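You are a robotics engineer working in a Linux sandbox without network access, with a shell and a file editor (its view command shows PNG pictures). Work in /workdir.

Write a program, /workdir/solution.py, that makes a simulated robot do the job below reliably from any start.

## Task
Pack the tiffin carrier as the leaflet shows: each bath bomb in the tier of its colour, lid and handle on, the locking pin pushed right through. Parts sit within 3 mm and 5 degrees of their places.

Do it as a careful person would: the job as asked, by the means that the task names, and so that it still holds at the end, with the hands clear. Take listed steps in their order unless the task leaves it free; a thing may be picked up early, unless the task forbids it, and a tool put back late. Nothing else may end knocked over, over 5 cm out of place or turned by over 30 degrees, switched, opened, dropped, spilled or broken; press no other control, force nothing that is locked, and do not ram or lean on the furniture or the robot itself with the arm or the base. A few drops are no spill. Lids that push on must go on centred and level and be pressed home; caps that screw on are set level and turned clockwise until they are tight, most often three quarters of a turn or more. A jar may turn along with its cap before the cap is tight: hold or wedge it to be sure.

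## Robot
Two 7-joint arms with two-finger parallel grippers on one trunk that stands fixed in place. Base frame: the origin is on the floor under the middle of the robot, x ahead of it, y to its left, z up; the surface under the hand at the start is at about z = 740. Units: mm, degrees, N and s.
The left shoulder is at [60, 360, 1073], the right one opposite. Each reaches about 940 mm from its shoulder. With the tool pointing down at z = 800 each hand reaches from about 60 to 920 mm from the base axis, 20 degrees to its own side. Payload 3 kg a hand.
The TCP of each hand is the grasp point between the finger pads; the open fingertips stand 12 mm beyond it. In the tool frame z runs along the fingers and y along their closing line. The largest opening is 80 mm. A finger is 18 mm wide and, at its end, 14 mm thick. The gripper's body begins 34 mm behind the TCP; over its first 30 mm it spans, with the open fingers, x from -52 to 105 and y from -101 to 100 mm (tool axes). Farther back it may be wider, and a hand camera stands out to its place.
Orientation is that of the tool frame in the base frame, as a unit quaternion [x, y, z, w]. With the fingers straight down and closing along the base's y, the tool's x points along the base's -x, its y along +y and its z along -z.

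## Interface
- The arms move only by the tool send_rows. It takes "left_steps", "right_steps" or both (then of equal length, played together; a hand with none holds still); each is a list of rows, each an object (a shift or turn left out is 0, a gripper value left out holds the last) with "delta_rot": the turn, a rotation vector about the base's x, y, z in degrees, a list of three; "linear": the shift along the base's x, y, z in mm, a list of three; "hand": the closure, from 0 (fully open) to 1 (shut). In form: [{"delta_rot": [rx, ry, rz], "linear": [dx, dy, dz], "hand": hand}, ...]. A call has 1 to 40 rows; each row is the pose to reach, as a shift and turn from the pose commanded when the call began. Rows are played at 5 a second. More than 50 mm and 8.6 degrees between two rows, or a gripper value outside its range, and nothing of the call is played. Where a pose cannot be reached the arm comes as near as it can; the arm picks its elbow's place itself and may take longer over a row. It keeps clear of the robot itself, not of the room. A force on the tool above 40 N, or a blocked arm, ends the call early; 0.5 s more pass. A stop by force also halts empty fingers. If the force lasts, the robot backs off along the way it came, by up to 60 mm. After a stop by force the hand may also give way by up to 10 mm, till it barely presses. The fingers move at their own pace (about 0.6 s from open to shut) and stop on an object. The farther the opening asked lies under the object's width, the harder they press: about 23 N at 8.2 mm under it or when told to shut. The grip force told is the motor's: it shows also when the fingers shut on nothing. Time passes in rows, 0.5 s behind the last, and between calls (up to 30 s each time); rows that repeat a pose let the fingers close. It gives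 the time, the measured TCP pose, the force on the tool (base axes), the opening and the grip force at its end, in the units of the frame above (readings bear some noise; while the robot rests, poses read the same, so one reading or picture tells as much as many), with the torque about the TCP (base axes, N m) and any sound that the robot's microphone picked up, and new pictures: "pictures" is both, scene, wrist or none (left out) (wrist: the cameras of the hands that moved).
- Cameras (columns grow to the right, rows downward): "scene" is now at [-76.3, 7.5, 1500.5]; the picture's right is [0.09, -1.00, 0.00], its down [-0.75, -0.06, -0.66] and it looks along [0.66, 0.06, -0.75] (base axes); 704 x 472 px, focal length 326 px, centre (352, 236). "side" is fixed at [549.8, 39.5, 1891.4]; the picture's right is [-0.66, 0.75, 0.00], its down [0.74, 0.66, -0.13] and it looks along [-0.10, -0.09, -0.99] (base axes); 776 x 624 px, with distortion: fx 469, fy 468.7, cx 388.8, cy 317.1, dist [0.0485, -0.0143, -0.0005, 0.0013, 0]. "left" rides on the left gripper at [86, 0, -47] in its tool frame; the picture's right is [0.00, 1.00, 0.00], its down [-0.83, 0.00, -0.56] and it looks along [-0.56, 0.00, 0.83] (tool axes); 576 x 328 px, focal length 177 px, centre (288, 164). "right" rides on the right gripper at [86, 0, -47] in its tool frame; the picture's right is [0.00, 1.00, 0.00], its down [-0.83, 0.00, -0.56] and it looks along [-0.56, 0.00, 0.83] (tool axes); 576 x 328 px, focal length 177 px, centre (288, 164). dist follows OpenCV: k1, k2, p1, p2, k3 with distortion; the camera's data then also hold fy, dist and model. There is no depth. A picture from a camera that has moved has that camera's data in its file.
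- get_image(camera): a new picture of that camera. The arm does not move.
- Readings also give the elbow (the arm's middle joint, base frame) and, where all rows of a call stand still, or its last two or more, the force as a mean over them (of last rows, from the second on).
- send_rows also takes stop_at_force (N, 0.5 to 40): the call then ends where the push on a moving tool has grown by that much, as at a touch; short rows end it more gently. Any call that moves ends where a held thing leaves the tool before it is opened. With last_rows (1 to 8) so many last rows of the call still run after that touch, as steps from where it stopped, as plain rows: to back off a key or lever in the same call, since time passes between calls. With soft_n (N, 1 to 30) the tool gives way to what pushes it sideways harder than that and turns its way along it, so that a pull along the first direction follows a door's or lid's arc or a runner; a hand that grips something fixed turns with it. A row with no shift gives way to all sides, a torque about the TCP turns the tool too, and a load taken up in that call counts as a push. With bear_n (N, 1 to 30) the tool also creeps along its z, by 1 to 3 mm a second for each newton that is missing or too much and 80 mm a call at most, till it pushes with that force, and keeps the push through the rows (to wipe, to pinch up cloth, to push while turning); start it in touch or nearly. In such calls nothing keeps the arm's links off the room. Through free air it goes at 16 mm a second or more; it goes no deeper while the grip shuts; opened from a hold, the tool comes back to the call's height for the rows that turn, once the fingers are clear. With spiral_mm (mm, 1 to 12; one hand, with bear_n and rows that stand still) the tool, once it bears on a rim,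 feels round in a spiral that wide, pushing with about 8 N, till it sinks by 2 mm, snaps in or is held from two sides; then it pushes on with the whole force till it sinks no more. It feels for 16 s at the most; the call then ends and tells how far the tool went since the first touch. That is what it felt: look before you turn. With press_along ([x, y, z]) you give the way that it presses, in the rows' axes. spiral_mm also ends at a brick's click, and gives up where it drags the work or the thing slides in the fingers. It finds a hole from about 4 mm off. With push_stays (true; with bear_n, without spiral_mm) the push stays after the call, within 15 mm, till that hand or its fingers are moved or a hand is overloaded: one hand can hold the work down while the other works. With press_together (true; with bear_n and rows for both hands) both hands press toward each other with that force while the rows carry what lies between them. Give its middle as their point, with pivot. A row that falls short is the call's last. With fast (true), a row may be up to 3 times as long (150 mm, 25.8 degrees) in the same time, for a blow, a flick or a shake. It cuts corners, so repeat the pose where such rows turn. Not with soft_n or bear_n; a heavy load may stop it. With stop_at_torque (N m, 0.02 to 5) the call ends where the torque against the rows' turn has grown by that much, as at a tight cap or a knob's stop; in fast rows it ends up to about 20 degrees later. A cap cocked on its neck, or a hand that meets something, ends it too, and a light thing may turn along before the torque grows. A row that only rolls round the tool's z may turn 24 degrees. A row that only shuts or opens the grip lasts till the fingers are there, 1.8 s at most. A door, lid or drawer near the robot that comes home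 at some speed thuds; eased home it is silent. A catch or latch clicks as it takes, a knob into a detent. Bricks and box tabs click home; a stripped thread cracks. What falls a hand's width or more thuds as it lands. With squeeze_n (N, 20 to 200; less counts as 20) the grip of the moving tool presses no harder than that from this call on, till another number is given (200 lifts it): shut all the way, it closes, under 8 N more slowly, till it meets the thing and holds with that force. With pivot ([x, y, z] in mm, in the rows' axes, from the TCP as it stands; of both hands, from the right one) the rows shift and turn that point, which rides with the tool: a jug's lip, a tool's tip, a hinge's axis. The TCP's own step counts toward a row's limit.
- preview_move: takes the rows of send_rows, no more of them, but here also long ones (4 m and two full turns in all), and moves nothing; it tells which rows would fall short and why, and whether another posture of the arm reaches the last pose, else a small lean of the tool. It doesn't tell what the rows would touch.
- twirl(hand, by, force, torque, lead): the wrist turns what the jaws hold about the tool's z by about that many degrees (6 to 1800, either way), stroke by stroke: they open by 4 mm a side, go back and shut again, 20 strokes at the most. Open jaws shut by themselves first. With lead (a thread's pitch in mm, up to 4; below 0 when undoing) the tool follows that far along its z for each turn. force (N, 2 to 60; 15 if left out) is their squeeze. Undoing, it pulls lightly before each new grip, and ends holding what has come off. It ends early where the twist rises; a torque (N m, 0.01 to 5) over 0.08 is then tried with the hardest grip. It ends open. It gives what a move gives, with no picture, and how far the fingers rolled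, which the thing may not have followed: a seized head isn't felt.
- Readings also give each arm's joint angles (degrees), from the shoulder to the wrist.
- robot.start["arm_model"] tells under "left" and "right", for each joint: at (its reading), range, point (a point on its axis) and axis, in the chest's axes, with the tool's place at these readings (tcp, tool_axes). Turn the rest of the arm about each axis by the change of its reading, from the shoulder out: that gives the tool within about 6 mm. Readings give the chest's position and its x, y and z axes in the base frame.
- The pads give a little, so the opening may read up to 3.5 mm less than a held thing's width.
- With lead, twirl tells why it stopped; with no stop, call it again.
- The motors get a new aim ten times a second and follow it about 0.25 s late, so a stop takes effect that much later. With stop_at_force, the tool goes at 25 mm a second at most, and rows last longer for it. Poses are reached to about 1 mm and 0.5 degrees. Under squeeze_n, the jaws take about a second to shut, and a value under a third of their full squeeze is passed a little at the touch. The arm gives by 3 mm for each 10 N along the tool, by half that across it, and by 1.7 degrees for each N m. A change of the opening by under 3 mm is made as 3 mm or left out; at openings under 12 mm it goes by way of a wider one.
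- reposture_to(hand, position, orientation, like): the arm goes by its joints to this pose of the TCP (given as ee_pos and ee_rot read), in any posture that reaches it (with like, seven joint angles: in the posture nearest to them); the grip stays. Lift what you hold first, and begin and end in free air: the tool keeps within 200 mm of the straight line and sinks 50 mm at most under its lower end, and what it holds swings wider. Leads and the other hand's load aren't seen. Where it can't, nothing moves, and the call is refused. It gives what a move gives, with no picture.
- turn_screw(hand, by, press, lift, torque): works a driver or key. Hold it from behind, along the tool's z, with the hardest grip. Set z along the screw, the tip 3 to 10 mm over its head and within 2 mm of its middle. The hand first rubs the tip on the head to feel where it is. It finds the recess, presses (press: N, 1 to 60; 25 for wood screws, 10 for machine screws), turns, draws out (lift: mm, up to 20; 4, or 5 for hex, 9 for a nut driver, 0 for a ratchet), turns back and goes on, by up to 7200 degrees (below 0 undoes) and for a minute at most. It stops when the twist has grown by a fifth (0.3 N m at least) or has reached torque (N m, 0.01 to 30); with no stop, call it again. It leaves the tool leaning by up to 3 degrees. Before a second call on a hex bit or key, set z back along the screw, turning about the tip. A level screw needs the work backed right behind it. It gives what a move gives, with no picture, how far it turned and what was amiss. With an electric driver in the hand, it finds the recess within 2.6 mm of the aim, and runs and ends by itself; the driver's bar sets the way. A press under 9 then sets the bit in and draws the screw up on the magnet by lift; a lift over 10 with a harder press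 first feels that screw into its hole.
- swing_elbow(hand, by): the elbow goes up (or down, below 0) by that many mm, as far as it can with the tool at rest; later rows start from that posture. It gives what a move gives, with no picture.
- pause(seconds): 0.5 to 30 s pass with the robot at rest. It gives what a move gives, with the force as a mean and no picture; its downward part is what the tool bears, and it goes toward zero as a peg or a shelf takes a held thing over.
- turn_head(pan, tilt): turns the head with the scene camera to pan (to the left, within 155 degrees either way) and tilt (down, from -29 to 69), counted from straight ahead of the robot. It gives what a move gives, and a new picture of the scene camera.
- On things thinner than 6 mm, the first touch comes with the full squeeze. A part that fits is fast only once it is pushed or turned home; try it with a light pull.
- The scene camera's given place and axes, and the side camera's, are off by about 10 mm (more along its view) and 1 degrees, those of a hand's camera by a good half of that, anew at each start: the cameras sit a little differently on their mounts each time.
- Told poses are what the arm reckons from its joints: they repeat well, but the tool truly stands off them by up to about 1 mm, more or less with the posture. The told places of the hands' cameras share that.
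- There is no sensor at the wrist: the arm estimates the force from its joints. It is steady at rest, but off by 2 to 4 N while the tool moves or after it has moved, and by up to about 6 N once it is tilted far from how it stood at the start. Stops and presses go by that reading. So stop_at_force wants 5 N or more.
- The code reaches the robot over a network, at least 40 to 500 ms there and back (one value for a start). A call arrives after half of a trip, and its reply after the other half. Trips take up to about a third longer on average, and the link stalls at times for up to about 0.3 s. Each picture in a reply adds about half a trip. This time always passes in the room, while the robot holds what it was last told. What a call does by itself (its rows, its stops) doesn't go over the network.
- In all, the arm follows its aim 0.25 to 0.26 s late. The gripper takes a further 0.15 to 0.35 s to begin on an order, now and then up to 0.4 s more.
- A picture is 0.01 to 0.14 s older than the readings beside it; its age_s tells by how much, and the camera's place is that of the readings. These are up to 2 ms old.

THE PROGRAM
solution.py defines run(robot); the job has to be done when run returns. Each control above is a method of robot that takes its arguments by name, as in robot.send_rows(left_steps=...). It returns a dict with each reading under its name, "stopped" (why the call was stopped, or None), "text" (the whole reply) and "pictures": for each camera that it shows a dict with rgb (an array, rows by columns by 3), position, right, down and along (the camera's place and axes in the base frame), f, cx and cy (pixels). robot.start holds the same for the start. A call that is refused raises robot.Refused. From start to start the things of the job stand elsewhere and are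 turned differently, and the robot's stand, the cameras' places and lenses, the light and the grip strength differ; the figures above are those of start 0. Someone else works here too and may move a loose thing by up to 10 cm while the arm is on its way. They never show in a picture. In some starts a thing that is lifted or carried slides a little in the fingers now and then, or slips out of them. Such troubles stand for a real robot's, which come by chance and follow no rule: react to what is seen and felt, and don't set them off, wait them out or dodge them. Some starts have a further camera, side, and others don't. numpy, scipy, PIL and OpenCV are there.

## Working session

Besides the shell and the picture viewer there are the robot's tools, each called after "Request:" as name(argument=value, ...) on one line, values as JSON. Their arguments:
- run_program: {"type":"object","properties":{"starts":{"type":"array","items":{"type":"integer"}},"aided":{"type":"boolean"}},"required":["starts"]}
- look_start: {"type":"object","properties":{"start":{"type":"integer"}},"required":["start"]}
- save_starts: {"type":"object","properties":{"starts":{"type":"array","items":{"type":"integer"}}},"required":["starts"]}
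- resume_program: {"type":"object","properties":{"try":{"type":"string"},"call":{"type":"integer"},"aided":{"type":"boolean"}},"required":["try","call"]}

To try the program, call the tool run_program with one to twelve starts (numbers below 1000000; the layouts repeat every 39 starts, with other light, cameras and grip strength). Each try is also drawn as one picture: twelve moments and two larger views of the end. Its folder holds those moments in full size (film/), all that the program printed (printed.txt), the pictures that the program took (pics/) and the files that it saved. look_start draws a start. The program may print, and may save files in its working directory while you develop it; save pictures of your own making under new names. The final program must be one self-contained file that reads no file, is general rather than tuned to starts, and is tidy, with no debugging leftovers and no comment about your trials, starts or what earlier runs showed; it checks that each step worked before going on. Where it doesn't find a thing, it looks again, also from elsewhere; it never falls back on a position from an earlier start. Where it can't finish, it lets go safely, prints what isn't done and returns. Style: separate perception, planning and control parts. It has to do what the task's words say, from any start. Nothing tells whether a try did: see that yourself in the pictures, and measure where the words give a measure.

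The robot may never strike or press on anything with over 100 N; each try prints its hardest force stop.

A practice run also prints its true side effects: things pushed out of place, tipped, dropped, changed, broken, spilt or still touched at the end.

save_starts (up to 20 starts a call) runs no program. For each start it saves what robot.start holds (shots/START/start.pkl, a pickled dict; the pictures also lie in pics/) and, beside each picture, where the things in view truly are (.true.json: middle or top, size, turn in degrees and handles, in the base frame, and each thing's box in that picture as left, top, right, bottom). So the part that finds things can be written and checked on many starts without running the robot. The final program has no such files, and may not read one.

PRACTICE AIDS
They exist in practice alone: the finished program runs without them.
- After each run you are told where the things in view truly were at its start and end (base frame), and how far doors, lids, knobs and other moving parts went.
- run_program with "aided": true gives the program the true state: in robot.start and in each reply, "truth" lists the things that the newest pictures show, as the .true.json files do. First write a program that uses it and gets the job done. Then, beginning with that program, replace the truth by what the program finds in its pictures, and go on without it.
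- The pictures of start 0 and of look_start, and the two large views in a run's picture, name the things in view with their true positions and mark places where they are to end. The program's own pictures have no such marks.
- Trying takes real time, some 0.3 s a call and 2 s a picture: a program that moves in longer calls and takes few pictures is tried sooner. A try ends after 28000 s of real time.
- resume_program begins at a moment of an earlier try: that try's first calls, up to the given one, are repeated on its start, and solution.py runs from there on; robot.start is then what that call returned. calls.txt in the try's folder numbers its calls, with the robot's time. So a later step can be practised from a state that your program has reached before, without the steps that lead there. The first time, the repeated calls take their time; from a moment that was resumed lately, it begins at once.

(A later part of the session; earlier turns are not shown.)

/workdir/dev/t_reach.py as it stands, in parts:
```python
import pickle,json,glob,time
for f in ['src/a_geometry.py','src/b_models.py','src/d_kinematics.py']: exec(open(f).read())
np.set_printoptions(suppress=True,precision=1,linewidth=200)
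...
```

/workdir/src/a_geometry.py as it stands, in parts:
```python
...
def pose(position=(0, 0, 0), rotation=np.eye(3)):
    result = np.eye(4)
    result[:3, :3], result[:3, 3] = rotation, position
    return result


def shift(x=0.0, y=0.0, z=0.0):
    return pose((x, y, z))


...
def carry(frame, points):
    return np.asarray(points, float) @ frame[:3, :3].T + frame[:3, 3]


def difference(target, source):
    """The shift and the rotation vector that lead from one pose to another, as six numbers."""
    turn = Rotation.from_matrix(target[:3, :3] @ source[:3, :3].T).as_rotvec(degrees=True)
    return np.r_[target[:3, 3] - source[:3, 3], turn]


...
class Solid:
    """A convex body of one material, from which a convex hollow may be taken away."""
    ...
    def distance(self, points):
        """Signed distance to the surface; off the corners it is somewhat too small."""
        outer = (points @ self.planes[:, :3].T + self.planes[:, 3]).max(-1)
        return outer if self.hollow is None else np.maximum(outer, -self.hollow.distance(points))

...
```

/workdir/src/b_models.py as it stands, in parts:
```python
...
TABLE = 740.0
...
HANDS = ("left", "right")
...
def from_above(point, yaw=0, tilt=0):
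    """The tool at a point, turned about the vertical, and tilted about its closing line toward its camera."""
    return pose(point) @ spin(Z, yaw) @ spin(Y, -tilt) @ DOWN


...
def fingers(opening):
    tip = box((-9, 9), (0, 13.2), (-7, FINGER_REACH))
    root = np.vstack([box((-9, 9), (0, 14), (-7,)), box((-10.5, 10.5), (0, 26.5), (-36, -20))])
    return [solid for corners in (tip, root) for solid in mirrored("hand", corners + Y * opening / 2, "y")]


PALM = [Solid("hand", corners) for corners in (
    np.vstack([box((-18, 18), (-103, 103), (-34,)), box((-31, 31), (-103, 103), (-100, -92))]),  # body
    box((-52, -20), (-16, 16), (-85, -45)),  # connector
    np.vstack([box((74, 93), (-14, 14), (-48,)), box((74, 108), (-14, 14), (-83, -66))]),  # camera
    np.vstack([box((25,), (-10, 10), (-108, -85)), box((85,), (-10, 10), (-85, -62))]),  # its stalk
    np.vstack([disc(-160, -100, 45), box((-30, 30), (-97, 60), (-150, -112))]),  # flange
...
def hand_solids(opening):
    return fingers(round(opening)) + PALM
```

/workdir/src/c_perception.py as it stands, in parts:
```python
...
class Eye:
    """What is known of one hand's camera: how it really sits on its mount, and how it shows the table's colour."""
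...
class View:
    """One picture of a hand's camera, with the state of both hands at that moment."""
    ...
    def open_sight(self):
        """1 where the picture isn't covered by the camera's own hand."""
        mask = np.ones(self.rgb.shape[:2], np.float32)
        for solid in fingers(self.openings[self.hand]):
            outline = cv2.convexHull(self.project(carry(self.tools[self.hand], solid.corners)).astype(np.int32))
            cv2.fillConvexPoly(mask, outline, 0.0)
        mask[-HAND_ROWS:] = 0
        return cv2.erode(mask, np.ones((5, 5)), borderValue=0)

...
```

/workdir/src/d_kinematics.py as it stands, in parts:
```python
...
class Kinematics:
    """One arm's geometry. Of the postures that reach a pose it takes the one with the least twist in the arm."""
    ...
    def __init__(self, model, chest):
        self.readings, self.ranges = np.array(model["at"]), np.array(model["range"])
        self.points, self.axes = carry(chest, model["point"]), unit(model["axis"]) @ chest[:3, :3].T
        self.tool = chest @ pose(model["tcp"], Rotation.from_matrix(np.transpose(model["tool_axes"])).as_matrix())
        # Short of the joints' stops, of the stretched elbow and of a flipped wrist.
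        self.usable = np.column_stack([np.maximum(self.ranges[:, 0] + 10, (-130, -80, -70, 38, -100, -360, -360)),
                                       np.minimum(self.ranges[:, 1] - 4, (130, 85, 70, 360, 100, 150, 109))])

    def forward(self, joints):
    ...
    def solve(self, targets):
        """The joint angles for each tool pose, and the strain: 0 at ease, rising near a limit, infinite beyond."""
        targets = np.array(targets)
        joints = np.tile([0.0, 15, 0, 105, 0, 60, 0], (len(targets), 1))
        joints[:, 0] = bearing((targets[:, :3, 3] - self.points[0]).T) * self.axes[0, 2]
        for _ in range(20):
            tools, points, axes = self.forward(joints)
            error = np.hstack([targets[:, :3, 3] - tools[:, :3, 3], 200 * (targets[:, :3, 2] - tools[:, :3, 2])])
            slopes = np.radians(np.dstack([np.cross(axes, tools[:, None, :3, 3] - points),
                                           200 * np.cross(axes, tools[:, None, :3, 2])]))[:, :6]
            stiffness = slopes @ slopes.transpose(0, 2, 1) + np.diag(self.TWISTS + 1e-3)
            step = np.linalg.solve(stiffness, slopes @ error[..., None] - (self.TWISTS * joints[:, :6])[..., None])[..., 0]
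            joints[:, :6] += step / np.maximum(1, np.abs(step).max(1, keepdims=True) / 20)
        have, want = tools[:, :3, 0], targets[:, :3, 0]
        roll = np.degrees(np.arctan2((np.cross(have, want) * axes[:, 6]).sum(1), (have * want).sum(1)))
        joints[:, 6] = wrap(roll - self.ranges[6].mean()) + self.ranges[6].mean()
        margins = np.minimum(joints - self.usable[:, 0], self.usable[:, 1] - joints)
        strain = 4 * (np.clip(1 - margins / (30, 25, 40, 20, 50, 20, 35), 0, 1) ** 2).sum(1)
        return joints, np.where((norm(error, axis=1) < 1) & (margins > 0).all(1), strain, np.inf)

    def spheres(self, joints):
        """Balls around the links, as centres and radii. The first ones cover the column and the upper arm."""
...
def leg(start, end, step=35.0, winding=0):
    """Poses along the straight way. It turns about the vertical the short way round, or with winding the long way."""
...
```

```bash
cd /workdir; python3 - <<'EOF'
s=open('src/d_kinematics.py').read()
s=s.replace('''        # Short of the joints' stops, of the stretched elbow and of a flipped wrist.
        self.usable = np.column_stack([np.maximum(self.ranges[:, 0] + 10, (-130, -80, -70, 38, -100, -360, -360)),
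                                       np.minimum(self.ranges[:, 1] - 4, (130, 85, 70, 360, 100, 150, 109))])
''','''        # Short of the stops, of a stretched elbow and of a flipped wrist. Close to its shoulder the arm gains
        # a little beyond the elbow's stop by swinging the elbow out.
        self.usable = np.clip(self.ranges + ((0, 0), (0, 0), (0, 0), (0, 5), (0, 0), (10, 0), (10, -10)),
                              np.array([-130, -80, -70, 38, -100, -90, -360])[:, None],
                              np.array([130, 85, 70, 180, 100, 150, 360])[:, None])
''').replace("strain = 4 * (np.clip(1 - margins / (30, 25, 40, 20, 50, 20, 35), 0, 1) ** 2).sum(1)","strain = np.clip(1 - margins / (30, 25, 40, 22, 50, 20, 35), 0, 1) ** 2 @ (4, 4, 4, 12, 4, 4, 4)")
open('src/d_kinematics.py','w').write(s)
EOF
cat > src/e_planning.py <<'EOF'

def parking(hand):
    return from_above((400, 430 if hand == "left" else -430, 1330))


def other(hand):
    return HANDS[hand == "left"]


def backed_off(tool, distance=55):
    return tool @ shift(z=-distance)


class Room:
    """A snapshot of all that one arm has to keep clear of."""

    def __init__(self, kinematics, points, other_arm):
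        self.kinematics, self.points = kinematics, points
        (self.other_centres,), self.other_radii = other_arm
        self.tall_points = points[points[:, 2] > TABLE + 60][::3]
        self.ratings = {}

    def gap(self, solids, frames, enough=30.0, least=-np.inf):
        """The smallest distance to the table or a thing, up to enough. It ends early once that falls under least."""
        corners, result = np.vstack([solid.corners for solid in solids]), enough
        for frame in frames:
            outline = carry(frame, corners)
            result = min(result, outline[:, 2].min() - TABLE)
            near = ((self.points > outline.min(0) - enough) & (self.points < outline.max(0) + enough)).all(1)
            local = carry(inv(frame), self.points[near])
            for solid in solids:
                close = local[norm(local - solid.centre, axis=1) < solid.radius + result]
                result = solid.distance(close).min(initial=result)
            if result < least:
                break
        return result

    def link_gap(self, joints):
        """The smallest distance of the links to the other arm and to tall things, and of the hand to its column."""
        centres, radii = self.kinematics.spheres(joints)
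        to_other = norm(centres[:, 4:, None] - self.other_centres, axis=-1) - radii[4:, None] - self.other_radii
        to_column = norm(centres[:, 12:, None] - centres[:, None, :4], axis=-1) - radii[12:, None] - radii[:4]
        to_things = norm(centres[:, 9:12, None] - self.tall_points, axis=-1) - radii[9:12, None]
        return min(to_other.min(), to_column.min(), to_things.min(initial=np.inf))

    def crowding(self, tool, joints, opening):
        """A cost for how little room the hand and the arm have at a pose; infinite if they touch anything."""
        key = (tool.round(2) + 0.0).tobytes(), opening
        if key not in self.ratings:
            gaps = np.array([self.gap(fingers(opening), [tool]), self.gap(PALM, [tool]) - 3, self.link_gap(joints) - 5])
            self.ratings[key] = np.inf if gaps.min() <= 0 else np.clip(1 - gaps / (8, 20, 30), 0, 1) ** 2 @ (3, 5, 3)
        return self.ratings[key]

    def best(self, options):
        """Rates options of (handicap, tool poses, openings). Gives the cheapest one's index and its cost."""
        joints, strains = self.kinematics.solve([tool for _, tools, _ in options for tool in tools])
        cuts = np.cumsum([len(tools) for _, tools, _ in options])[:-1]
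        joints, strains = np.split(joints, cuts), np.split(strains, cuts)
        floors = [option[0] + strain.max() + strain.mean() + np.ptp(angles[:, 6]) / 180
                  for option, strain, angles in zip(options, strains, joints)]
        choice, cost = None, np.inf
        for index in np.argsort(floors):
            if floors[index] >= cost:
                break
            worst = 0.0
            for tool, angles, opening in zip(options[index][1], joints[index], options[index][2]):
                worst = max(worst, self.crowding(tool, angles, opening))
                if floors[index] + worst >= cost:
                    break
            else:
                choice, cost = index, floors[index] + worst
        return choice, cost

    def passable(self, poses, solids, margin):
        joints, strain = self.kinematics.solve(poses)
        return (np.isfinite(strain).all() and np.abs(np.diff(joints, axis=0)).max(initial=0) < 40
                and self.link_gap(joints) > 0 and self.gap(solids, poses, margin + 1, margin) >= margin)

    def route(self, start, end, solids, margins=(30, 15, 5)):
        """Legs that lead straight up, across and straight down, as low as leaves a margin; None if there are none."""
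        rises = sorted(itertools.product((0, 40, 90, 150, 220, 300), repeat=2), key=lambda pair: sum(pair) + max(pair))
        lowest = min(0.0, self.gap(solids, [start]) - 1, self.gap(solids, [end]) - 1)
        for margin, (up, down), winding in itertools.product(margins, rises, (0, 1)):
            top_start, top_end = shift(z=up) @ start, shift(z=down) @ end
            across = leg(top_start, top_end, winding=winding)
            if not self.passable([top_start] + across, solids, margin):
                continue
            rise, sink = leg(start, top_start) if up else [], leg(top_end, end) if down else []
            if all(self.passable(poses, solids, lowest) for poses in (rise[1:], sink) if poses):
                return [poses for poses in (rise, across, sink) if poses]
        return None


class Planner:
    """Chooses grasps, ways, viewpoints and routes from the robot's readings and the scene as it is believed to be."""

    def __init__(self, rig, scene):
        self.rig, self.scene = rig, scene
        chest = pose(rig.reading["chest position"], np.transpose(rig.reading["chest axes"]))
        self.kinematics = {hand: Kinematics(rig.arm_model[hand], chest) for hand in HANDS}

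    def posture(self, hand, tool):
        return self.kinematics[hand].solve([tool])[0][0]

    def room(self, hand, other_parked=False):
        tools, mate = self.rig.tools, other(hand)
        clouds = [carry(thing.placed(tools), thing.cloud) for thing in self.scene.known() if thing.holder != hand]
        joints = self.posture(mate, parking(mate)) if other_parked else self.rig.joints(mate)
        return Room(self.kinematics[hand], np.vstack([np.zeros((0, 3))] + clouds), self.kinematics[mate].spheres(joints))

    def route(self, hand, end):
        tool = self.rig.tools[hand]
        solids = hand_solids(self.rig.openings[hand])
        for thing in self.scene.known():
            if thing.parent == hand:
                solids = solids + [Solid("load", carry(thing.pose, thing.corners))]
        return self.room(hand).route(tool, end, solids)

    @staticmethod
    def placing(stops, grip, grasp):
        """The tool's poses and openings that take a part, held so, along its stops and let go of it."""
        tools = [stop @ grip for stop in stops]
        return tools + [tools[-1], backed_off(tools[-1])], [round(grasp.width)] * len(tools) + [grasp.release] * 2

    def choose_grasp(self, thing, ways, barred=()):
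        """The hand and the grasp with which the thing is best taken along one of the ways, and the cost of that."""
        placed, results = thing.placed(self.rig.tools), []
        for hand in HANDS:
            room, options, grasps = self.room(hand, other_parked=True), [], []
            for grasp in thing.grasps:
                tool = placed @ grasp.tool
                taking = [backed_off(tool), tool, shift(z=LIFT) @ tool]
                if tool[2, 2] < -0.4 and room.best([(0, taking, [grasp.opening] * 3)])[0] is not None:
                    for way in ways:
                        tools, openings = self.placing(way, grasp.tool, grasp)
                        handicap = grasp.cost + 5 * sum(tried is grasp for tried in barred)
                        options.append((handicap, taking + tools, [grasp.opening] * 3 + openings))
                        grasps.append(grasp)
            index, cost = room.best(options) if options else (None, np.inf)
            results.append((hand, None if index is None else grasps[index], cost))
        return min(results, key=lambda result: result[2])

    def choose_way(self, thing, grasp, ways):
        """The index of the best way for a thing as it now sits in the hand, or None."""
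        hand, now = thing.parent, self.rig.tools[thing.parent]
        options = [(norm(difference(way[0] @ inv(thing.pose), now)[3:]) / 180, *self.placing(way, inv(thing.pose), grasp))
                   for way in ways]
        return self.room(hand, other_parked=True).best(options)[0]


LIFT = 35
EOF
cat > src/f_control.py <<'EOF'

# ======================================================================================
# Control
# ======================================================================================

class Trouble(Exception):
    """A step didn't go as planned."""


class Rig:
    """The robot's arms, grippers and hand cameras."""

    def __init__(self, robot):
        self.robot, self.reading, self.arm_model = robot, robot.start, robot.start["arm_model"]
        self.aims = self.tools  # the commanded poses, from which rows are counted
        self.eyes = {hand: Eye() for hand in HANDS}

    @property
    def tools(self):
        return {hand: pose(self.reading[f"{hand}_ee_pos"], Rotation.from_quat(self.reading[f"{hand}_ee_rot"]).as_matrix())
                for hand in HANDS}

    @property
    def openings(self):
        return {hand: self.reading[f"{hand}_grip_width"] for hand in HANDS}

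    def joints(self, hand):
        return np.array(self.reading[f"{hand}_joint angles"])

    def miss(self, hand, target):
        """How far the tool is from a pose, in mm and in degrees."""
        return norm(difference(target, self.tools[hand]).reshape(2, 3), axis=1)

    def view(self, hand):
        picture = self.robot.get_image(camera=hand)["pictures"][hand]
        return View(picture, self.eyes[hand], hand, self.tools, self.openings)

    def follow(self, hand, poses, **options):
        """Plays the poses. Gives False if the move was stopped."""
        for first in range(0, len(poses), 20):
            chunk = poses[first:first + 20]
            steps = [difference(target, self.aims[hand]) for target in chunk + chunk[-1:]]
            rows = [{"linear": step[:3].tolist(), "delta_rot": step[3:].tolist()} for step in steps]
            self.reading = self.robot.send_rows(**{f"{hand}_steps": rows}, **options)
            if self.reading["stopped"]:
                self.aims[hand] = self.tools[hand]
                return False
            self.aims[hand] = chunk[-1]
        return True

    def slide(self, hand, target, guard=None):
        """Goes straight to a pose; with a guard slowly, and no farther than to a touch of that force."""
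        options = {} if guard is None else {"stop_at_force": guard}
        step = 20 if guard is None else max(5, self.miss(hand, target)[0] / 19)
        return self.follow(hand, leg(self.aims[hand], target, step), **options)

    def trim(self, hand, target, tolerance=(1.0, 0.3)):
        """In free air, takes out what is left between the tool and a pose close by."""
        for _ in range(3):
            if (self.miss(hand, target) <= tolerance).all():
                break
            self.aims[hand] = self.tools[hand]
            self.slide(hand, target)

    def travel(self, hand, legs):
        for poses in legs:
            if not self.follow(hand, poses):
                raise Trouble(f"the {hand} arm was stopped on its way: {self.reading['stopped']}")
            if (self.miss(hand, poses[-1]) > (8, 3)).any():
                raise Trouble(f"the {hand} arm fell short")
        self.trim(hand, legs[-1][-1])

    def grip(self, hand, opening):
        """Drives the fingers to an opening, or against what is between them. Gives the opening reached."""
        self.reading = self.robot.send_rows(**{f"{hand}_steps": [{"hand": 1 - opening / 80}] * 3})
        return self.openings[hand]

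    def reposture(self, hand, joints):
        """Brings the arm into the posture nearest to these joint angles, and the tool back to where it is."""
        tool = self.tools[hand]
        try:
            self.reading = self.robot.reposture_to(hand=hand, position=tool[:3, 3].tolist(), like=joints.tolist(),
                                                   orientation=Rotation.from_matrix(tool[:3, :3]).as_quat().tolist())
        except self.robot.Refused:
            return
        self.aims[hand] = self.tools[hand]

EOF
cat > dev/e7.py <<'EOF'
class Scene:
    def known(self): return []
def run(robot):
    rig=Rig(robot); pl=Planner(rig,Scene())
    def go(h,T):
        r=pl.route(h,T); rig.travel(h,r); print(h,T[:3,3],len(r),rig.miss(h,T).round(2),rig.joints(h),pl.posture(h,T).round(0))
    for h in HANDS: go(h,parking(h))
    for h,s in zip(HANDS,(1,-1)):
        rig.view(h)
        for x,y,yaw in ((400,330,0),(520,400,-70),(620,200,-170),(540,80,-90),(440,40,10),(520,130,80)):
            go(h,from_above((x,s*y,1060),s*yaw)); rig.view(h)
        go(h,parking(h))
EOF
cat src/a_geometry.py src/b_models.py src/c_perception.py src/d_kinematics.py src/e_planning.py src/f_control.py dev/e7.py > solution.py; sed -i 's/mask\[-HAND_ROWS:\] = 0/mask[-16:] = 0/; s/fingers(self.openings\[self.hand\])/fingers(round(self.openings[self.hand]))/' src/c_perception.py solution.py
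```

```text
(no output)
```

Request:
run_program(starts=[0,3,4,6,11,16,18,19,24,27,34,37], aided=true)

```text
start 0: the program ran to its end; ended at 71 s after 46 calls; force stops 0; side effects: none; picture: runs/009_start0/film.png
truly, at the start (base frame, mm): tiffin frame middle [644.0, 48.0, 834.0], turned 86.0 degrees; green tier middle [724.0, 439.0, 759.0], turned -61.0 degrees; green bath bomb middle [449.0, -9.0, 751.0], turned -10.0 degrees; yellow tier middle [525.0, 249.0, 759.0], turned -100.0 degrees; yellow bath bomb middle [452.0, -192.0, 751.0], turned 158.0 degrees; pink tier middle [652.0, 247.0, 759.0], turned 175.0 degrees; pink bath bomb middle [386.0, -90.0, 751.0], turned -137.0 degrees; blue tier middle [539.0, 418.0, 759.0], turned -142.0 degrees; blue bath bomb middle [531.0, -39.0, 751.0], turned -112.0 degrees; tiffin lid middle [536.0, -355.0, 755.0], turned 97.0 degrees; tiffin handle middle [593.0, -155.0, 786.0], turned -79.0 degrees; locking pin middle [552.0, -167.0, 763.0], turned -79.0 degrees; handle rest middle [574.0, -159.0, 752.0], turned -79.0 degrees; leaflet middle [869.0, 126.0, 873.0], turned -97.0 degrees
truly, at the end (base frame, mm): tiffin frame middle [644.0, 48.0, 834.0], turned 86.0 degrees; green tier middle [724.0, 439.0, 759.0], turned -61.0 degrees; green bath bomb middle [449.0, -9.0, 751.0], turned -10.0 degrees; yellow tier middle [525.0, 249.0, 759.0], turned -100.0 degrees; yellow bath bomb middle [452.0, -192.0, 751.0], turned 158.0 degrees; pink tier middle [652.0, 247.0, 759.0], turned 175.0 degrees; pink bath bomb middle [386.0, -90.0, 751.0], turned -137.0 degrees; blue tier middle [539.0, 418.0, 759.0], turned -142.0 degrees; blue bath bomb middle [531.0, -39.0, 751.0], turned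 -112.0 degrees; tiffin lid middle [536.0, -355.0, 755.0], turned 97.0 degrees; tiffin handle middle [593.0, -155.0, 786.0], turned -79.0 degrees; locking pin middle [552.0, -167.0, 763.0], turned -79.0 degrees
left [ 400.  430. 1330.] 1 [0.44 0.2 ] [ -1.5 -33.2  -6.4 111.9  -3.4 101.   -7.4] [-12. -33.  -0. 112.   0. 101. -12.]
right [ 400. -430. 1330.] 1 [0.91 0.  ] [ -0.3 -33.3  -7.1 111.9  -4.  101.2  -7.1] [-12. -33.  -0. 112.   0. 101. -12.]
left [ 400.  330. 1060.] 1 [0.77 0.16] [  2.4 -37.    2.6 155.1   1.8  61.9   3.7] [  5. -37.  -0. 155.   0.  62.   5.]
left [ 520.  400. 1060.] 1 [0.41 0.42] [ 11.6 -14.3 -15.8 135.5  -4.3  58.7 -71.8] [ -5. -14.   0. 136.  -0.  58. -75.]
left [ 620.  200. 1060.] 1 [0.54 0.42] [  24.     6.5   -8.4  112.2    1.3   61.2 -154.6] [  16.    6.   -0.  112.   -0.   62. -154.]
left [ 540.   80. 1060.] 1 [0.3  0.11] [ 32.7   2.1  -2.6 117.6   0.3  60.4 -60. ] [ 30.   2.  -0. 118.  -0.  60. -60.]
left [ 440.   40. 1060.] 1 [0.42 0.48] [ 33.8  -7.9   6.2 129.4   0.5  58.4  49.5] [ 40.  -8.   0. 129.  -0.  58.  50.]
left [ 520.  130. 1060.] 1 [0.92 0.26] [ 2.330e+01 -4.800e+00  3.200e+00  1.259e+02  1.000e-01  5.900e+01
  1.065e+02] [ 27.  -5.   0. 126.  -0.  59. 107.]
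left [ 400.  430. 1330.] 1 [0.85 0.16] [ 31.9 -38.7 -25.5 111.  -16.1 104.4   7.2] [-12. -33.  -0. 112.   0. 101. -12.]
right [ 400. -330. 1060.] 1 [0.46 0.  ] [  3.3 -37.1   1.6 155.1   1.1  62.    4.1] [  5. -37.  -0. 155.   0.  62.   5.]
right [ 520. -400. 1060.] 1 [0.51 0.12] [ 12.7 -14.6 -16.8 135.7  -5.   58.4 -71. ] [ -5. -14.  -0. 136.   0.  58. -75.]
right [ 620. -200. 1060.] 1 [0.49 0.27] [  25.4    6.6   -9.8  112.     1.2   61.5 -155.1] [  16.    6.    0.  112.    0.   62. -154.]
right [ 540.  -80. 1060.] 1 [0.73 0.23] [ 34.2   1.9  -3.9 118.    0.   60.  -59.6] [ 30.   2.   0. 118.   0.  60. -60.]
right [ 440.  -40. 1060.] 1 [0.24 0.29] [ 35.1  -7.9   5.  129.4   0.6  58.6  49.5] [ 40.  -8.  -0. 129.   0.  58.  50.]
right [ 520. -130. 1060.] 1 [0.3  0.29] [ 24.4  -4.8   2.1 125.9   0.4  59.2 106.2] [ 27.  -5.  -0. 126.   0.  59. 107.]
right [ 400. -430. 1330.] 1 [0.9  0.26] [ 32.6 -38.9 -25.9 111.1 -16.5 104.3   7.9] [-12. -33.  -0. 112.   0. 101. -12.]

start 3: the program ran to its end; ended at 69 s after 47 calls; force stops 0; side effects: none; picture: runs/009_start3/film.png
truly, at the start (base frame, mm): tiffin frame middle [597.0, 156.0, 834.0], turned -102.0 degrees; green tier middle [761.0, 459.0, 759.0], turned -23.0 degrees; green bath bomb middle [493.0, 47.0, 751.0], turned -82.0 degrees; yellow tier middle [544.0, 318.0, 759.0], turned -7.0 degrees; yellow bath bomb middle [527.0, -151.0, 751.0], turned 117.0 degrees; pink tier middle [762.0, 197.0, 759.0], turned 149.0 degrees; pink bath bomb middle [639.0, -82.0, 751.0], turned -65.0 degrees; blue tier middle [578.0, 467.0, 759.0], turned -62.0 degrees; blue bath bomb middle [600.0, 15.0, 751.0], turned 96.0 degrees; tiffin lid middle [725.0, -215.0, 755.0], turned -138.0 degrees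; tiffin handle middle [862.0, -119.0, 778.0], turned 72.0 degrees; locking pin middle [741.0, -66.0, 753.0], turned -96.0 degrees; handle rest middle [736.0, -28.0, 752.0], turned -96.0 degrees
truly, at the end (base frame, mm): tiffin frame middle [597.0, 156.0, 834.0], turned -102.0 degrees; green tier middle [761.0, 459.0, 759.0], turned -23.0 degrees; green bath bomb middle [493.0, 47.0, 751.0], turned -82.0 degrees; yellow tier middle [544.0, 318.0, 759.0], turned -7.0 degrees; yellow bath bomb middle [527.0, -151.0, 751.0], turned 117.0 degrees; pink tier middle [762.0, 197.0, 759.0], turned 149.0 degrees; pink bath bomb middle [639.0, -82.0, 751.0], turned -65.0 degrees; blue tier middle [578.0, 467.0, 759.0], turned -62.0 degrees; blue bath bomb middle [600.0, 15.0, 751.0], turned 96.0 degrees; tiffin lid middle [725.0, -215.0, 755.0], turned -138.0 degrees; tiffin handle middle [862.0, -119.0, 778.0], turned 72.0 degrees; locking pin middle [741.0, -66.0, 753.0], turned -96.0 degrees
left [ 400.  430. 1330.] 1 [0.51 0.16] [ 1.000e-01 -3.340e+01 -7.300e+00  1.120e+02 -4.100e+00  1.011e+02
 -6.900e+00] [-12. -33.   0. 112.  -0. 101. -12.]
right [ 400. -430. 1330.] 1 [0.59 0.11] [  8.5 -34.2 -12.5 111.9  -7.1 101.4  -3.3] [-12. -33.   0. 112.  -0. 101. -12.]
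left [ 400.  330. 1060.] 1 [0.37 0.11] [  3.6 -37.1   1.4 155.1   0.9  62.    4.2] [  5. -37.  -0. 155.   0.  62.   5.]
left [ 520.  400. 1060.] 1 [0.88 0.11] [ 13.  -14.4 -17.2 135.6  -5.   58.3 -71. ] [ -5. -14.  -0. 136.   0.  58. -75.]
left [ 620.  200. 1060.] 1 [0.9  0.27] [  25.5    6.6  -10.   111.9    1.5   61.6 -155.1] [  16.    6.    0.  112.    0.   62. -154.]
left [ 540.   80. 1060.] 1 [0.33 0.36] [ 34.2   1.9  -4.  117.9   0.5  60.1 -60. ] [ 30.   2.   0. 118.   0.  60. -60.]
left [ 440.   40. 1060.] 1 [0.81 0.29] [ 35.1  -7.8   5.  129.3   0.6  58.5  49.6] [ 40.  -8.  -0. 129.   0.  59.  50.]
left [ 520.  130. 1060.] 1 [0.54 0.29] [ 24.5  -4.8   2.  126.    0.4  59.1 106. ] [ 27.  -5.  -0. 126.   0.  59. 107.]
left [ 400.  430. 1330.] 1 [0.67 0.41] [ 33.2 -39.2 -26.  111.2 -17.  104.5   8. ] [-12. -33.   0. 112.  -0. 101. -12.]
right [ 400. -330. 1060.] 1 [0.47 0.11] [ 11.4 -37.2  -6.  155.1  -4.1  61.9   8.6] [  5. -37.   0. 155.  -0.  62.   5.]
right [ 520. -400. 1060.] 1 [0.5  0.24] [ 22.6 -15.6 -26.3 135.7  -8.   58.6 -69. ] [ -5. -14.   0. 136.  -0.  58. -75.]
right [ 620. -200. 1060.] 1 [0.64 0.29] [  35.1    6.9  -19.8  112.     2.5   61.7 -156. ] [  16.    6.   -0.  112.   -0.   62. -154.]
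right [ 540.  -80. 1060.] 1 [0.7 0.4] [ 43.5   2.1 -13.5 117.7   0.9  60.4 -60.3] [ 30.   2.  -0. 118.  -0.  60. -60.]
right [ 440.  -40. 1060.] 1 [0.28 0.21] [ 51.6  -8.1 -11.2 129.5  -1.8  58.4  51.7] [ 40.  -8.   0. 129.  -0.  58.  50.]
right [ 520. -130. 1060.] 1 [0.65 0.21] [ 40.   -5.2 -13.1 126.2  -1.4  58.7 107.6] [ 27.  -5.   0. 126.  -0.  59. 107.]
right [ 400. -430. 1330.] 1 [0.1  0.47] [ 44.5 -43.  -31.3 110.4 -21.5 107.1  14.3] [-12. -33.   0. 112.  -0. 101. -12.]

start 4: the program ran to its end; ended at 86 s after 52 calls; force stops 0; side effects: none; picture: runs/009_start4/film.png
truly, at the start (base frame, mm): tiffin frame middle [404.0, 64.0, 834.0], turned -83.0 degrees; green tier middle [652.0, 400.0, 759.0], turned 122.0 degrees; green bath bomb middle [299.0, 49.0, 751.0], turned -141.0 degrees; yellow tier middle [353.0, 204.0, 759.0], turned -76.0 degrees; yellow bath bomb middle [290.0, -161.0, 751.0], turned 80.0 degrees; pink tier middle [497.0, 266.0, 759.0], turned 146.0 degrees; pink bath bomb middle [297.0, -46.0, 751.0], turned -2.0 degrees; blue tier middle [314.0, 400.0, 759.0], turned 79.0 degrees; blue bath bomb middle [464.0, -97.0, 751.0], turned 20.0 degrees; tiffin lid middle [579.0, -262.0, 755.0], turned -100.0 degrees; tiffin handle middle [596.0, -146.0, 778.0], turned 52.0 degrees; locking pin middle [577.0, -40.0, 763.0], turned -81.0 degrees; leaflet middle [803.0, 2.0, 873.0], turned -94.0 degrees; handle rest middle [599.0, -33.0, 752.0], turned -81.0 degrees
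truly, at the end (base frame, mm): tiffin frame middle [404.0, 64.0, 834.0], turned -83.0 degrees; green tier middle [652.0, 400.0, 759.0], turned 122.0 degrees; green bath bomb middle [299.0, 49.0, 751.0], turned -141.0 degrees; yellow tier middle [353.0, 204.0, 759.0], turned -76.0 degrees; yellow bath bomb middle [290.0, -161.0, 751.0], turned 80.0 degrees; pink tier middle [497.0, 266.0, 759.0], turned 146.0 degrees; pink bath bomb middle [297.0, -46.0, 751.0], turned -2.0 degrees; blue tier middle [314.0, 400.0, 759.0], turned 79.0 degrees; blue bath bomb middle [464.0, -97.0, 751.0], turned 20.0 degrees; tiffin lid middle [579.0, -262.0, 755.0], turned -100.0 degrees; tiffin handle middle [596.0, -146.0, 778.0], turned 52.0 degrees; locking pin middle [577.0, -40.0, 763.0], turned -81.0 degrees
left [ 400.  430. 1330.] 1 [0.24 0.  ] [ -0.2 -33.3  -7.1 111.9  -4.  101.1  -6.9] [-12. -33.   0. 112.  -0. 101. -12.]
right [ 400. -430. 1330.] 1 [0.37 0.  ] [  1.  -33.4  -7.9 111.9  -4.4 101.2  -6.5] [-12. -33.  -0. 112.   0. 101. -12.]
left [ 400.  330. 1060.] 1 [0.44 0.11] [  3.4 -37.1   1.6 155.1   1.   62.    4.2] [  5. -37.  -0. 155.   0.  62.   5.]
left [ 520.  400. 1060.] 1 [0.37 0.31] [ 12.8 -14.6 -17.  135.7  -5.1  58.5 -71.2] [ -5. -14.  -0. 136.   0.  58. -75.]
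left [ 620.  200. 1060.] 1 [0.37 0.47] [  25.4    6.5   -9.9  112.1    1.5   61.4 -154.9] [  16.    6.   -0.  112.   -0.   62. -154.]
left [ 540.   80. 1060.] 1 [0.41 0.2 ] [ 34.1   1.9  -3.9 117.9   0.2  60.  -59.7] [ 30.   2.   0. 118.   0.  60. -60.]
left [ 440.   40. 1060.] 1 [0.4  0.29] [ 35.   -7.8   5.  129.2   0.6  58.7  49.4] [ 40.  -8.  -0. 129.   0.  59.  50.]
left [ 520.  130. 1060.] 1 [0.47 0.16] [ 2.440e+01 -5.100e+00  2.100e+00  1.263e+02  1.000e-01  5.860e+01
  1.065e+02] [ 27.  -5.  -0. 126.   0.  59. 107.]
left [ 400.  430. 1330.] 1 [0.54 0.16] [ 33.9 -39.5 -26.5 111.1 -16.9 104.6   8.6] [-12. -33.   0. 112.  -0. 101. -12.]
right [ 400. -330. 1060.] 1 [0.93 0.  ] [  4.3 -37.1   0.6 155.1   0.4  62.    4.6] [  5. -37.  -0. 155.   0.  62.   5.]
right [ 520. -400. 1060.] 1 [0.51 0.12] [ 13.9 -14.5 -18.1 135.5  -5.4  58.6 -70.9] [ -5. -14.  -0. 136.   0.  58. -75.]
right [ 620. -200. 1060.] 1 [0.64 0.24] [  26.5    6.7  -11.   112.     1.5   61.6 -154.9] [  16.    6.    0.  112.    0.   62. -154.]
right [ 540.  -80. 1060.] 1 [0.67 0.16] [ 35.2   1.9  -5.1 118.    0.3  60.1 -60. ] [ 30.   2.   0. 118.   0.  60. -60.]
right [ 440.  -40. 1060.] 1 [0.65 0.44] [ 41.9  -8.1  -1.7 129.7  -0.4  58.2  50.2] [ 40.  -8.  -0. 129.   0.  58.  50.]
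right [ 520. -130. 1060.] 1 [0.67 0.02] [ 30.8  -5.   -4.2 126.2  -0.4  58.9 106.9] [ 27.  -5.  -0. 126.   0.  59. 107.]
right [ 400. -430. 1330.] 1 [0.76 0.34] [ 35.2 -39.6 -27.  110.8 -17.6 105.1   9.2] [-12. -33.  -0. 112.   0. 101. -12.]

start 6: the program ran to its end; ended at 57 s after 37 calls; force stops 0; side effects: none; picture: runs/009_start6/film.png
truly, at the start (base frame, mm): tiffin frame middle [741.0, 162.0, 834.0], turned -124.0 degrees; green tier middle [817.0, 505.0, 759.0], turned 84.0 degrees; green bath bomb middle [564.0, 101.0, 751.0], turned -142.0 degrees; yellow tier middle [562.0, 288.0, 759.0], turned -121.0 degrees; yellow bath bomb middle [478.0, -113.0, 751.0], turned -87.0 degrees; pink tier middle [723.0, 354.0, 759.0], turned -62.0 degrees; pink bath bomb middle [487.0, 13.0, 751.0], turned 123.0 degrees; blue tier middle [641.0, 536.0, 759.0], turned -106.0 degrees; blue bath bomb middle [601.0, 7.0, 751.0], turned 53.0 degrees; tiffin lid middle [663.0, -259.0, 755.0], turned -166.0 degrees; tiffin handle middle [788.0, -79.0, 753.0], turned -62.0 degrees; locking pin middle [686.0, -91.0, 763.0], turned -86.0 degrees; handle rest middle [709.0, -86.0, 752.0], turned -86.0 degrees
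truly, at the end (base frame, mm): tiffin frame middle [741.0, 162.0, 834.0], turned -124.0 degrees; green tier middle [817.0, 505.0, 759.0], turned 84.0 degrees; green bath bomb middle [564.0, 101.0, 751.0], turned -142.0 degrees; yellow tier middle [562.0, 288.0, 759.0], turned -121.0 degrees; yellow bath bomb middle [478.0, -113.0, 751.0], turned -87.0 degrees; pink tier middle [723.0, 354.0, 759.0], turned -62.0 degrees; pink bath bomb middle [487.0, 13.0, 751.0], turned 123.0 degrees; blue tier middle [641.0, 536.0, 759.0], turned -106.0 degrees; blue bath bomb middle [601.0, 7.0, 751.0], turned 53.0 degrees; tiffin lid middle [663.0, -259.0, 755.0], turned -166.0 degrees; tiffin handle middle [788.0, -79.0, 753.0], turned -62.0 degrees; locking pin middle [686.0, -91.0, 763.0], turned -86.0 degrees
left [ 400.  430. 1330.] 1 [0.37 0.11] [ -0.5 -33.2  -7.  111.9  -3.9 101.1  -7.1] [-12. -33.   0. 112.  -0. 101. -12.]
right [ 400. -430. 1330.] 1 [0.92 0.11] [ 10.1 -34.4 -13.5 111.8  -7.7 101.7  -2.6] [-12. -33.   0. 112.  -0. 101. -12.]
left [ 400.  330. 1060.] 1 [0.42 0.  ] [  3.2 -37.1   1.8 155.1   1.2  62.    4.1] [  5. -37.   0. 155.  -0.  62.   5.]
left [ 520.  400. 1060.] 1 [0.54 0.25] [ 12.5 -14.7 -16.9 135.8  -4.7  58.1 -71.2] [ -5. -14.   0. 136.  -0.  58. -75.]
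left [ 620.  200. 1060.] 1 [0.58 0.16] [  25.3    6.4   -9.7  112.2    1.1   61.4 -154.8] [  16.    6.   -0.  112.   -0.   62. -154.]
left [ 540.   80. 1060.] 1 [0.55 0.27] [ 3.410e+01  2.100e+00 -3.800e+00  1.177e+02  1.000e-01  6.050e+01
 -5.970e+01] [ 30.   2.  -0. 118.  -0.  60. -60.]
left [ 440.   40. 1060.] 1 [0.51 0.12] [ 35.1  -7.9   4.9 129.5   0.9  58.4  49.4] [ 40.  -8.   0. 129.  -0.  59.  50.]
left [ 520.  130. 1060.] 1 [1.15 0.41] [ 24.5  -5.    2.1 126.1   0.   59.1 106.4] [ 27.  -5.   0. 126.  -0.  59. 107.]
left [ 400.  430. 1330.] 1 [0.51 0.28] [ 33.7 -39.1 -26.5 111.  -16.7 104.6   8.2] [-12. -33.   0. 112.  -0. 101. -12.]
right [ 400. -330. 1060.] 1 [0.47 0.  ] [ 12.8 -37.4  -7.3 155.   -5.   62.2   9.4] [  5. -37.   0. 155.  -0.  62.   5.]
right [ 520. -400. 1060.] 1 [0.33 0.2 ] [ 25.9 -15.9 -29.5 135.5  -9.   58.9 -67.8] [ -5. -14.   0. 136.  -0.  58. -75.]
right [ 620. -200. 1060.] 1 [0.17 0.16] [  38.5    7.1  -23.4  111.9    3.2   61.7 -156.3] [  16.    6.   -0.  112.   -0.   62. -154.]
right [ 540.  -80. 1060.] 1 [0.41 0.16] [ 47.1   2.  -16.9 118.    0.5  59.9 -60.1] [ 30.   2.  -0. 118.  -0.  60. -60.]
right [ 440.  -40. 1060.] 1 [0.71 0.29] [ 54.6  -8.2 -13.9 129.4  -2.6  58.5  52.1] [ 40.  -8.   0. 129.  -0.  59.  50.]
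right [ 520. -130. 1060.] 1 [0.52 0.28] [ 42.7  -5.  -15.9 125.9  -1.5  59.2 107.5] [ 27.  -5.   0. 126.  -0.  59. 107.]
right [ 400. -430. 1330.] 1 [0.51 0.16] [ 46.9 -44.1 -32.1 110.4 -22.9 107.6  15.4] [-12. -33.   0. 112.  -0. 101. -12.]

start 11: the program ran to its end; ended at 81 s after 46 calls; force stops 0; side effects: none; picture: runs/009_start11/film.png
truly, at the start (base frame, mm): tiffin frame middle [354.0, 79.0, 834.0], turned 15.0 degrees; green tier middle [621.0, 341.0, 759.0], turned 86.0 degrees; green bath bomb middle [378.0, -27.0, 751.0], turned -36.0 degrees; yellow tier middle [361.0, 238.0, 759.0], turned -26.0 degrees; yellow bath bomb middle [300.0, -219.0, 751.0], turned -148.0 degrees; pink tier middle [564.0, 96.0, 759.0], turned -59.0 degrees; pink bath bomb middle [291.0, -105.0, 751.0], turned 136.0 degrees; blue tier middle [394.0, 387.0, 759.0], turned -72.0 degrees; blue bath bomb middle [468.0, -43.0, 751.0], turned 13.0 degrees; tiffin lid middle [412.0, -187.0, 755.0], turned -109.0 degrees; tiffin handle middle [604.0, -81.0, 782.0], turned -115.0 degrees; locking pin middle [533.0, -102.0, 763.0], turned -87.0 degrees; handle rest middle [556.0, -97.0, 752.0], turned -87.0 degrees; leaflet middle [754.0, 23.0, 873.0], turned -89.0 degrees
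truly, at the end (base frame, mm): tiffin frame middle [354.0, 79.0, 834.0], turned 15.0 degrees; green tier middle [621.0, 341.0, 759.0], turned 86.0 degrees; green bath bomb middle [378.0, -27.0, 751.0], turned -36.0 degrees; yellow tier middle [361.0, 238.0, 759.0], turned -26.0 degrees; yellow bath bomb middle [300.0, -219.0, 751.0], turned -148.0 degrees; pink tier middle [564.0, 96.0, 759.0], turned -59.0 degrees; pink bath bomb middle [291.0, -105.0, 751.0], turned 136.0 degrees; blue tier middle [394.0, 387.0, 759.0], turned -72.0 degrees; blue bath bomb middle [468.0, -43.0, 751.0], turned 13.0 degrees; tiffin lid middle [412.0, -187.0, 755.0], turned -109.0 degrees; tiffin handle middle [604.0, -81.0, 782.0], turned -115.0 degrees; locking pin middle [533.0, -102.0, 763.0], turned -87.0 degrees
left [ 400.  430. 1330.] 1 [0.14 0.11] [ -2.1 -33.2  -6.  111.9  -3.2 101.1  -7.7] [-12. -33.   0. 112.  -0. 101. -12.]
right [ 400. -430. 1330.] 1 [0.93 0.11] [  1.5 -33.4  -8.3 111.9  -4.6 101.2  -6.4] [-12. -33.   0. 112.  -0. 101. -12.]
left [ 400.  330. 1060.] 1 [0.41 0.2 ] [  1.9 -37.    2.9 155.1   2.1  62.    3.3] [  5. -37.   0. 155.  -0.  62.   5.]
left [ 520.  400. 1060.] 1 [0.65 0.26] [ 11.  -14.5 -15.2 135.7  -4.7  58.4 -71.3] [ -5. -14.   0. 136.  -0.  58. -75.]
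left [ 620.  200. 1060.] 1 [0.46 0.31] [  23.8    6.5   -8.2  112.1    1.3   61.4 -154.7] [  16.    6.   -0.  112.   -0.   61. -154.]
left [ 540.   80. 1060.] 1 [0.87 0.16] [ 32.6   1.9  -2.2 118.    0.   60.1 -59.6] [ 30.   2.  -0. 118.  -0.  60. -60.]
left [ 440.   40. 1060.] 1 [0.37 0.27] [ 33.5  -8.1   6.4 129.5   1.   58.3  49.5] [ 40.  -8.   0. 129.  -0.  58.  50.]
left [ 520.  130. 1060.] 1 [0.61 0.23] [ 22.9  -4.8   3.6 126.    0.3  59.  106.3] [ 27.  -5.   0. 126.  -0.  59. 107.]
left [ 400.  430. 1330.] 1 [0.65 0.26] [ 29.8 -38.2 -24.5 111.3 -15.3 104.    6.5] [-12. -33.   0. 112.  -0. 101. -12.]
right [ 400. -330. 1060.] 1 [0.51 0.11] [  4.7 -37.1   0.3 155.2   0.2  61.9   4.8] [  5. -37.   0. 155.  -0.  62.   5.]
right [ 520. -400. 1060.] 1 [0.51 0.17] [ 14.3 -14.7 -18.5 135.7  -5.3  58.6 -70.7] [ -5. -14.   0. 136.  -0.  58. -75.]
right [ 620. -200. 1060.] 1 [0.24 0.12] [  26.9    6.6  -11.3  112.1    1.5   61.5 -155.1] [  16.    6.   -0.  112.   -0.   61. -154.]
right [ 540.  -80. 1060.] 1 [0.94 0.26] [ 35.6   1.8  -5.4 118.1   0.2  59.9 -59.8] [ 30.   2.  -0. 118.  -0.  60. -60.]
right [ 440.  -40. 1060.] 1 [0.5  0.27] [ 41.7  -7.9  -1.5 129.4  -0.3  58.4  50.1] [ 40.  -8.   0. 130.  -0.  58.  50.]
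right [ 520. -130. 1060.] 1 [0.35 0.36] [ 30.7  -5.1  -3.9 126.3  -0.8  58.6 107.2] [ 27.  -5.   0. 126.  -0.  59. 107.]
right [ 400. -430. 1330.] 1 [0.76 0.26] [ 36.3 -40.2 -27.7 111.1 -17.9 105.1   9.7] [-12. -33.   0. 112.  -0. 101. -12.]

start 16: the program ran to its end; ended at 80 s after 50 calls; force stops 0; side effects: none; picture: runs/009_start16/film.png
truly, at the start (base frame, mm): tiffin frame middle [548.0, 11.0, 834.0], turned -170.0 degrees; green tier middle [570.0, 367.0, 759.0], turned -103.0 degrees; green bath bomb middle [357.0, -76.0, 751.0], turned -111.0 degrees; yellow tier middle [400.0, 112.0, 759.0], turned -121.0 degrees; yellow bath bomb middle [462.0, -256.0, 751.0], turned -55.0 degrees; pink tier middle [583.0, 146.0, 759.0], turned -118.0 degrees; pink bath bomb middle [335.0, -195.0, 751.0], turned -95.0 degrees; blue tier middle [411.0, 277.0, 759.0], turned -162.0 degrees; blue bath bomb middle [456.0, -103.0, 751.0], turned -63.0 degrees; tiffin lid middle [621.0, -323.0, 755.0], turned -4.0 degrees; tiffin handle middle [651.0, -112.0, 753.0], turned -80.0 degrees; locking pin middle [563.0, -145.0, 763.0], turned -97.0 degrees; leaflet middle [788.0, 104.0, 873.0], turned -90.0 degrees; handle rest middle [586.0, -144.0, 752.0], turned -97.0 degrees
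truly, at the end (base frame, mm): tiffin frame middle [548.0, 11.0, 834.0], turned -170.0 degrees; green tier middle [570.0, 367.0, 759.0], turned -103.0 degrees; green bath bomb middle [357.0, -76.0, 751.0], turned -111.0 degrees; yellow tier middle [400.0, 112.0, 759.0], turned -121.0 degrees; yellow bath bomb middle [462.0, -256.0, 751.0], turned -55.0 degrees; pink tier middle [583.0, 146.0, 759.0], turned -118.0 degrees; pink bath bomb middle [335.0, -195.0, 751.0], turned -95.0 degrees; blue tier middle [411.0, 277.0, 759.0], turned -162.0 degrees; blue bath bomb middle [456.0, -103.0, 751.0], turned -63.0 degrees; tiffin lid middle [621.0, -323.0, 755.0], turned -4.0 degrees; tiffin handle middle [651.0, -112.0, 753.0], turned -80.0 degrees; locking pin middle [563.0, -145.0, 763.0], turned -97.0 degrees
left [ 400.  430. 1330.] 1 [0.51 0.  ] [  9.  -34.2 -12.8 111.9  -7.3 101.5  -3.2] [-12. -33.   0. 112.  -0. 101. -12.]
right [ 400. -430. 1330.] 1 [0.72 0.11] [ -4.4 -32.9  -4.6 111.8  -2.6 101.   -8.6] [-12. -33.  -0. 112.   0. 101. -12.]
left [ 400.  330. 1060.] 1 [0.41 0.  ] [ 11.8 -37.3  -6.4 155.1  -4.4  62.1   8.7] [  5. -37.   0. 155.  -0.  62.   5.]
left [ 520.  400. 1060.] 1 [1.36 0.63] [ 22.9 -15.6 -26.6 135.8  -8.4  58.2 -67.9] [ -5. -14.   0. 136.  -0.  58. -75.]
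left [ 620.  200. 1060.] 1 [0.81 0.21] [  35.4    6.9  -20.3  112.1    2.8   61.4 -156.2] [  16.    6.   -0.  112.   -0.   61. -154.]
left [ 540.   80. 1060.] 1 [0.92 0.28] [ 44.    2.3 -13.9 117.4   0.6  60.6 -60. ] [ 30.   2.  -0. 118.  -0.  60. -60.]
left [ 440.   40. 1060.] 1 [1.02 0.35] [ 44.4  -8.1  -4.  129.5  -0.9  58.4  50.6] [ 40.  -8.   0. 129.  -0.  58.  50.]
left [ 520.  130. 1060.] 1 [0.73 0.27] [ 33.2  -4.9  -6.5 125.9  -0.4  59.  107. ] [ 27.  -5.   0. 126.  -0.  59. 107.]
left [ 400.  430. 1330.] 1 [0.65 0.67] [ 39.6 -41.  -29.3 110.6 -19.1 105.9  11.7] [-12. -33.   0. 112.  -0. 101. -12.]
right [ 400. -330. 1060.] 1 [0.83 0.16] [ 1.00e-01 -3.70e+01  4.60e+00  1.55e+02  3.10e+00  6.20e+01  2.30e+00] [  5. -37.   0. 155.  -0.  62.   5.]
right [ 520. -400. 1060.] 1 [0.55 0.26] [  8.7 -14.3 -13.1 135.7  -3.9  58.4 -72. ] [ -5. -14.   0. 136.  -0.  58. -75.]
right [ 620. -200. 1060.] 1 [0.87 0.27] [  21.7    6.3   -5.9  112.2    0.8   61.3 -154.4] [  16.    6.   -0.  112.   -0.   61. -154.]
right [ 540.  -80. 1060.] 1 [0.52 0.2 ] [ 3.040e+01  1.900e+00 -1.000e-01  1.179e+02 -1.000e-01  6.020e+01
 -5.940e+01] [ 30.   2.  -0. 118.  -0.  60. -60.]
right [ 440.  -40. 1060.] 1 [0.49 0.26] [ 31.7  -7.9   8.2 129.3   1.5  58.8  49. ] [ 40.  -8.   0. 129.  -0.  58.  50.]
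right [ 520. -130. 1060.] 1 [0.54 0.29] [ 21.2  -5.1   5.3 126.3   0.4  58.6 106.3] [ 27.  -5.   0. 126.  -0.  59. 107.]
right [ 400. -430. 1330.] 1 [0.46 0.28] [ 28.9 -38.  -23.9 111.3 -15.  103.7   5.7] [-12. -33.  -0. 112.   0. 101. -12.]

start 18: the program ran to its end; ended at 63 s after 37 calls; force stops 0; side effects: none; picture: runs/009_start18/film.png
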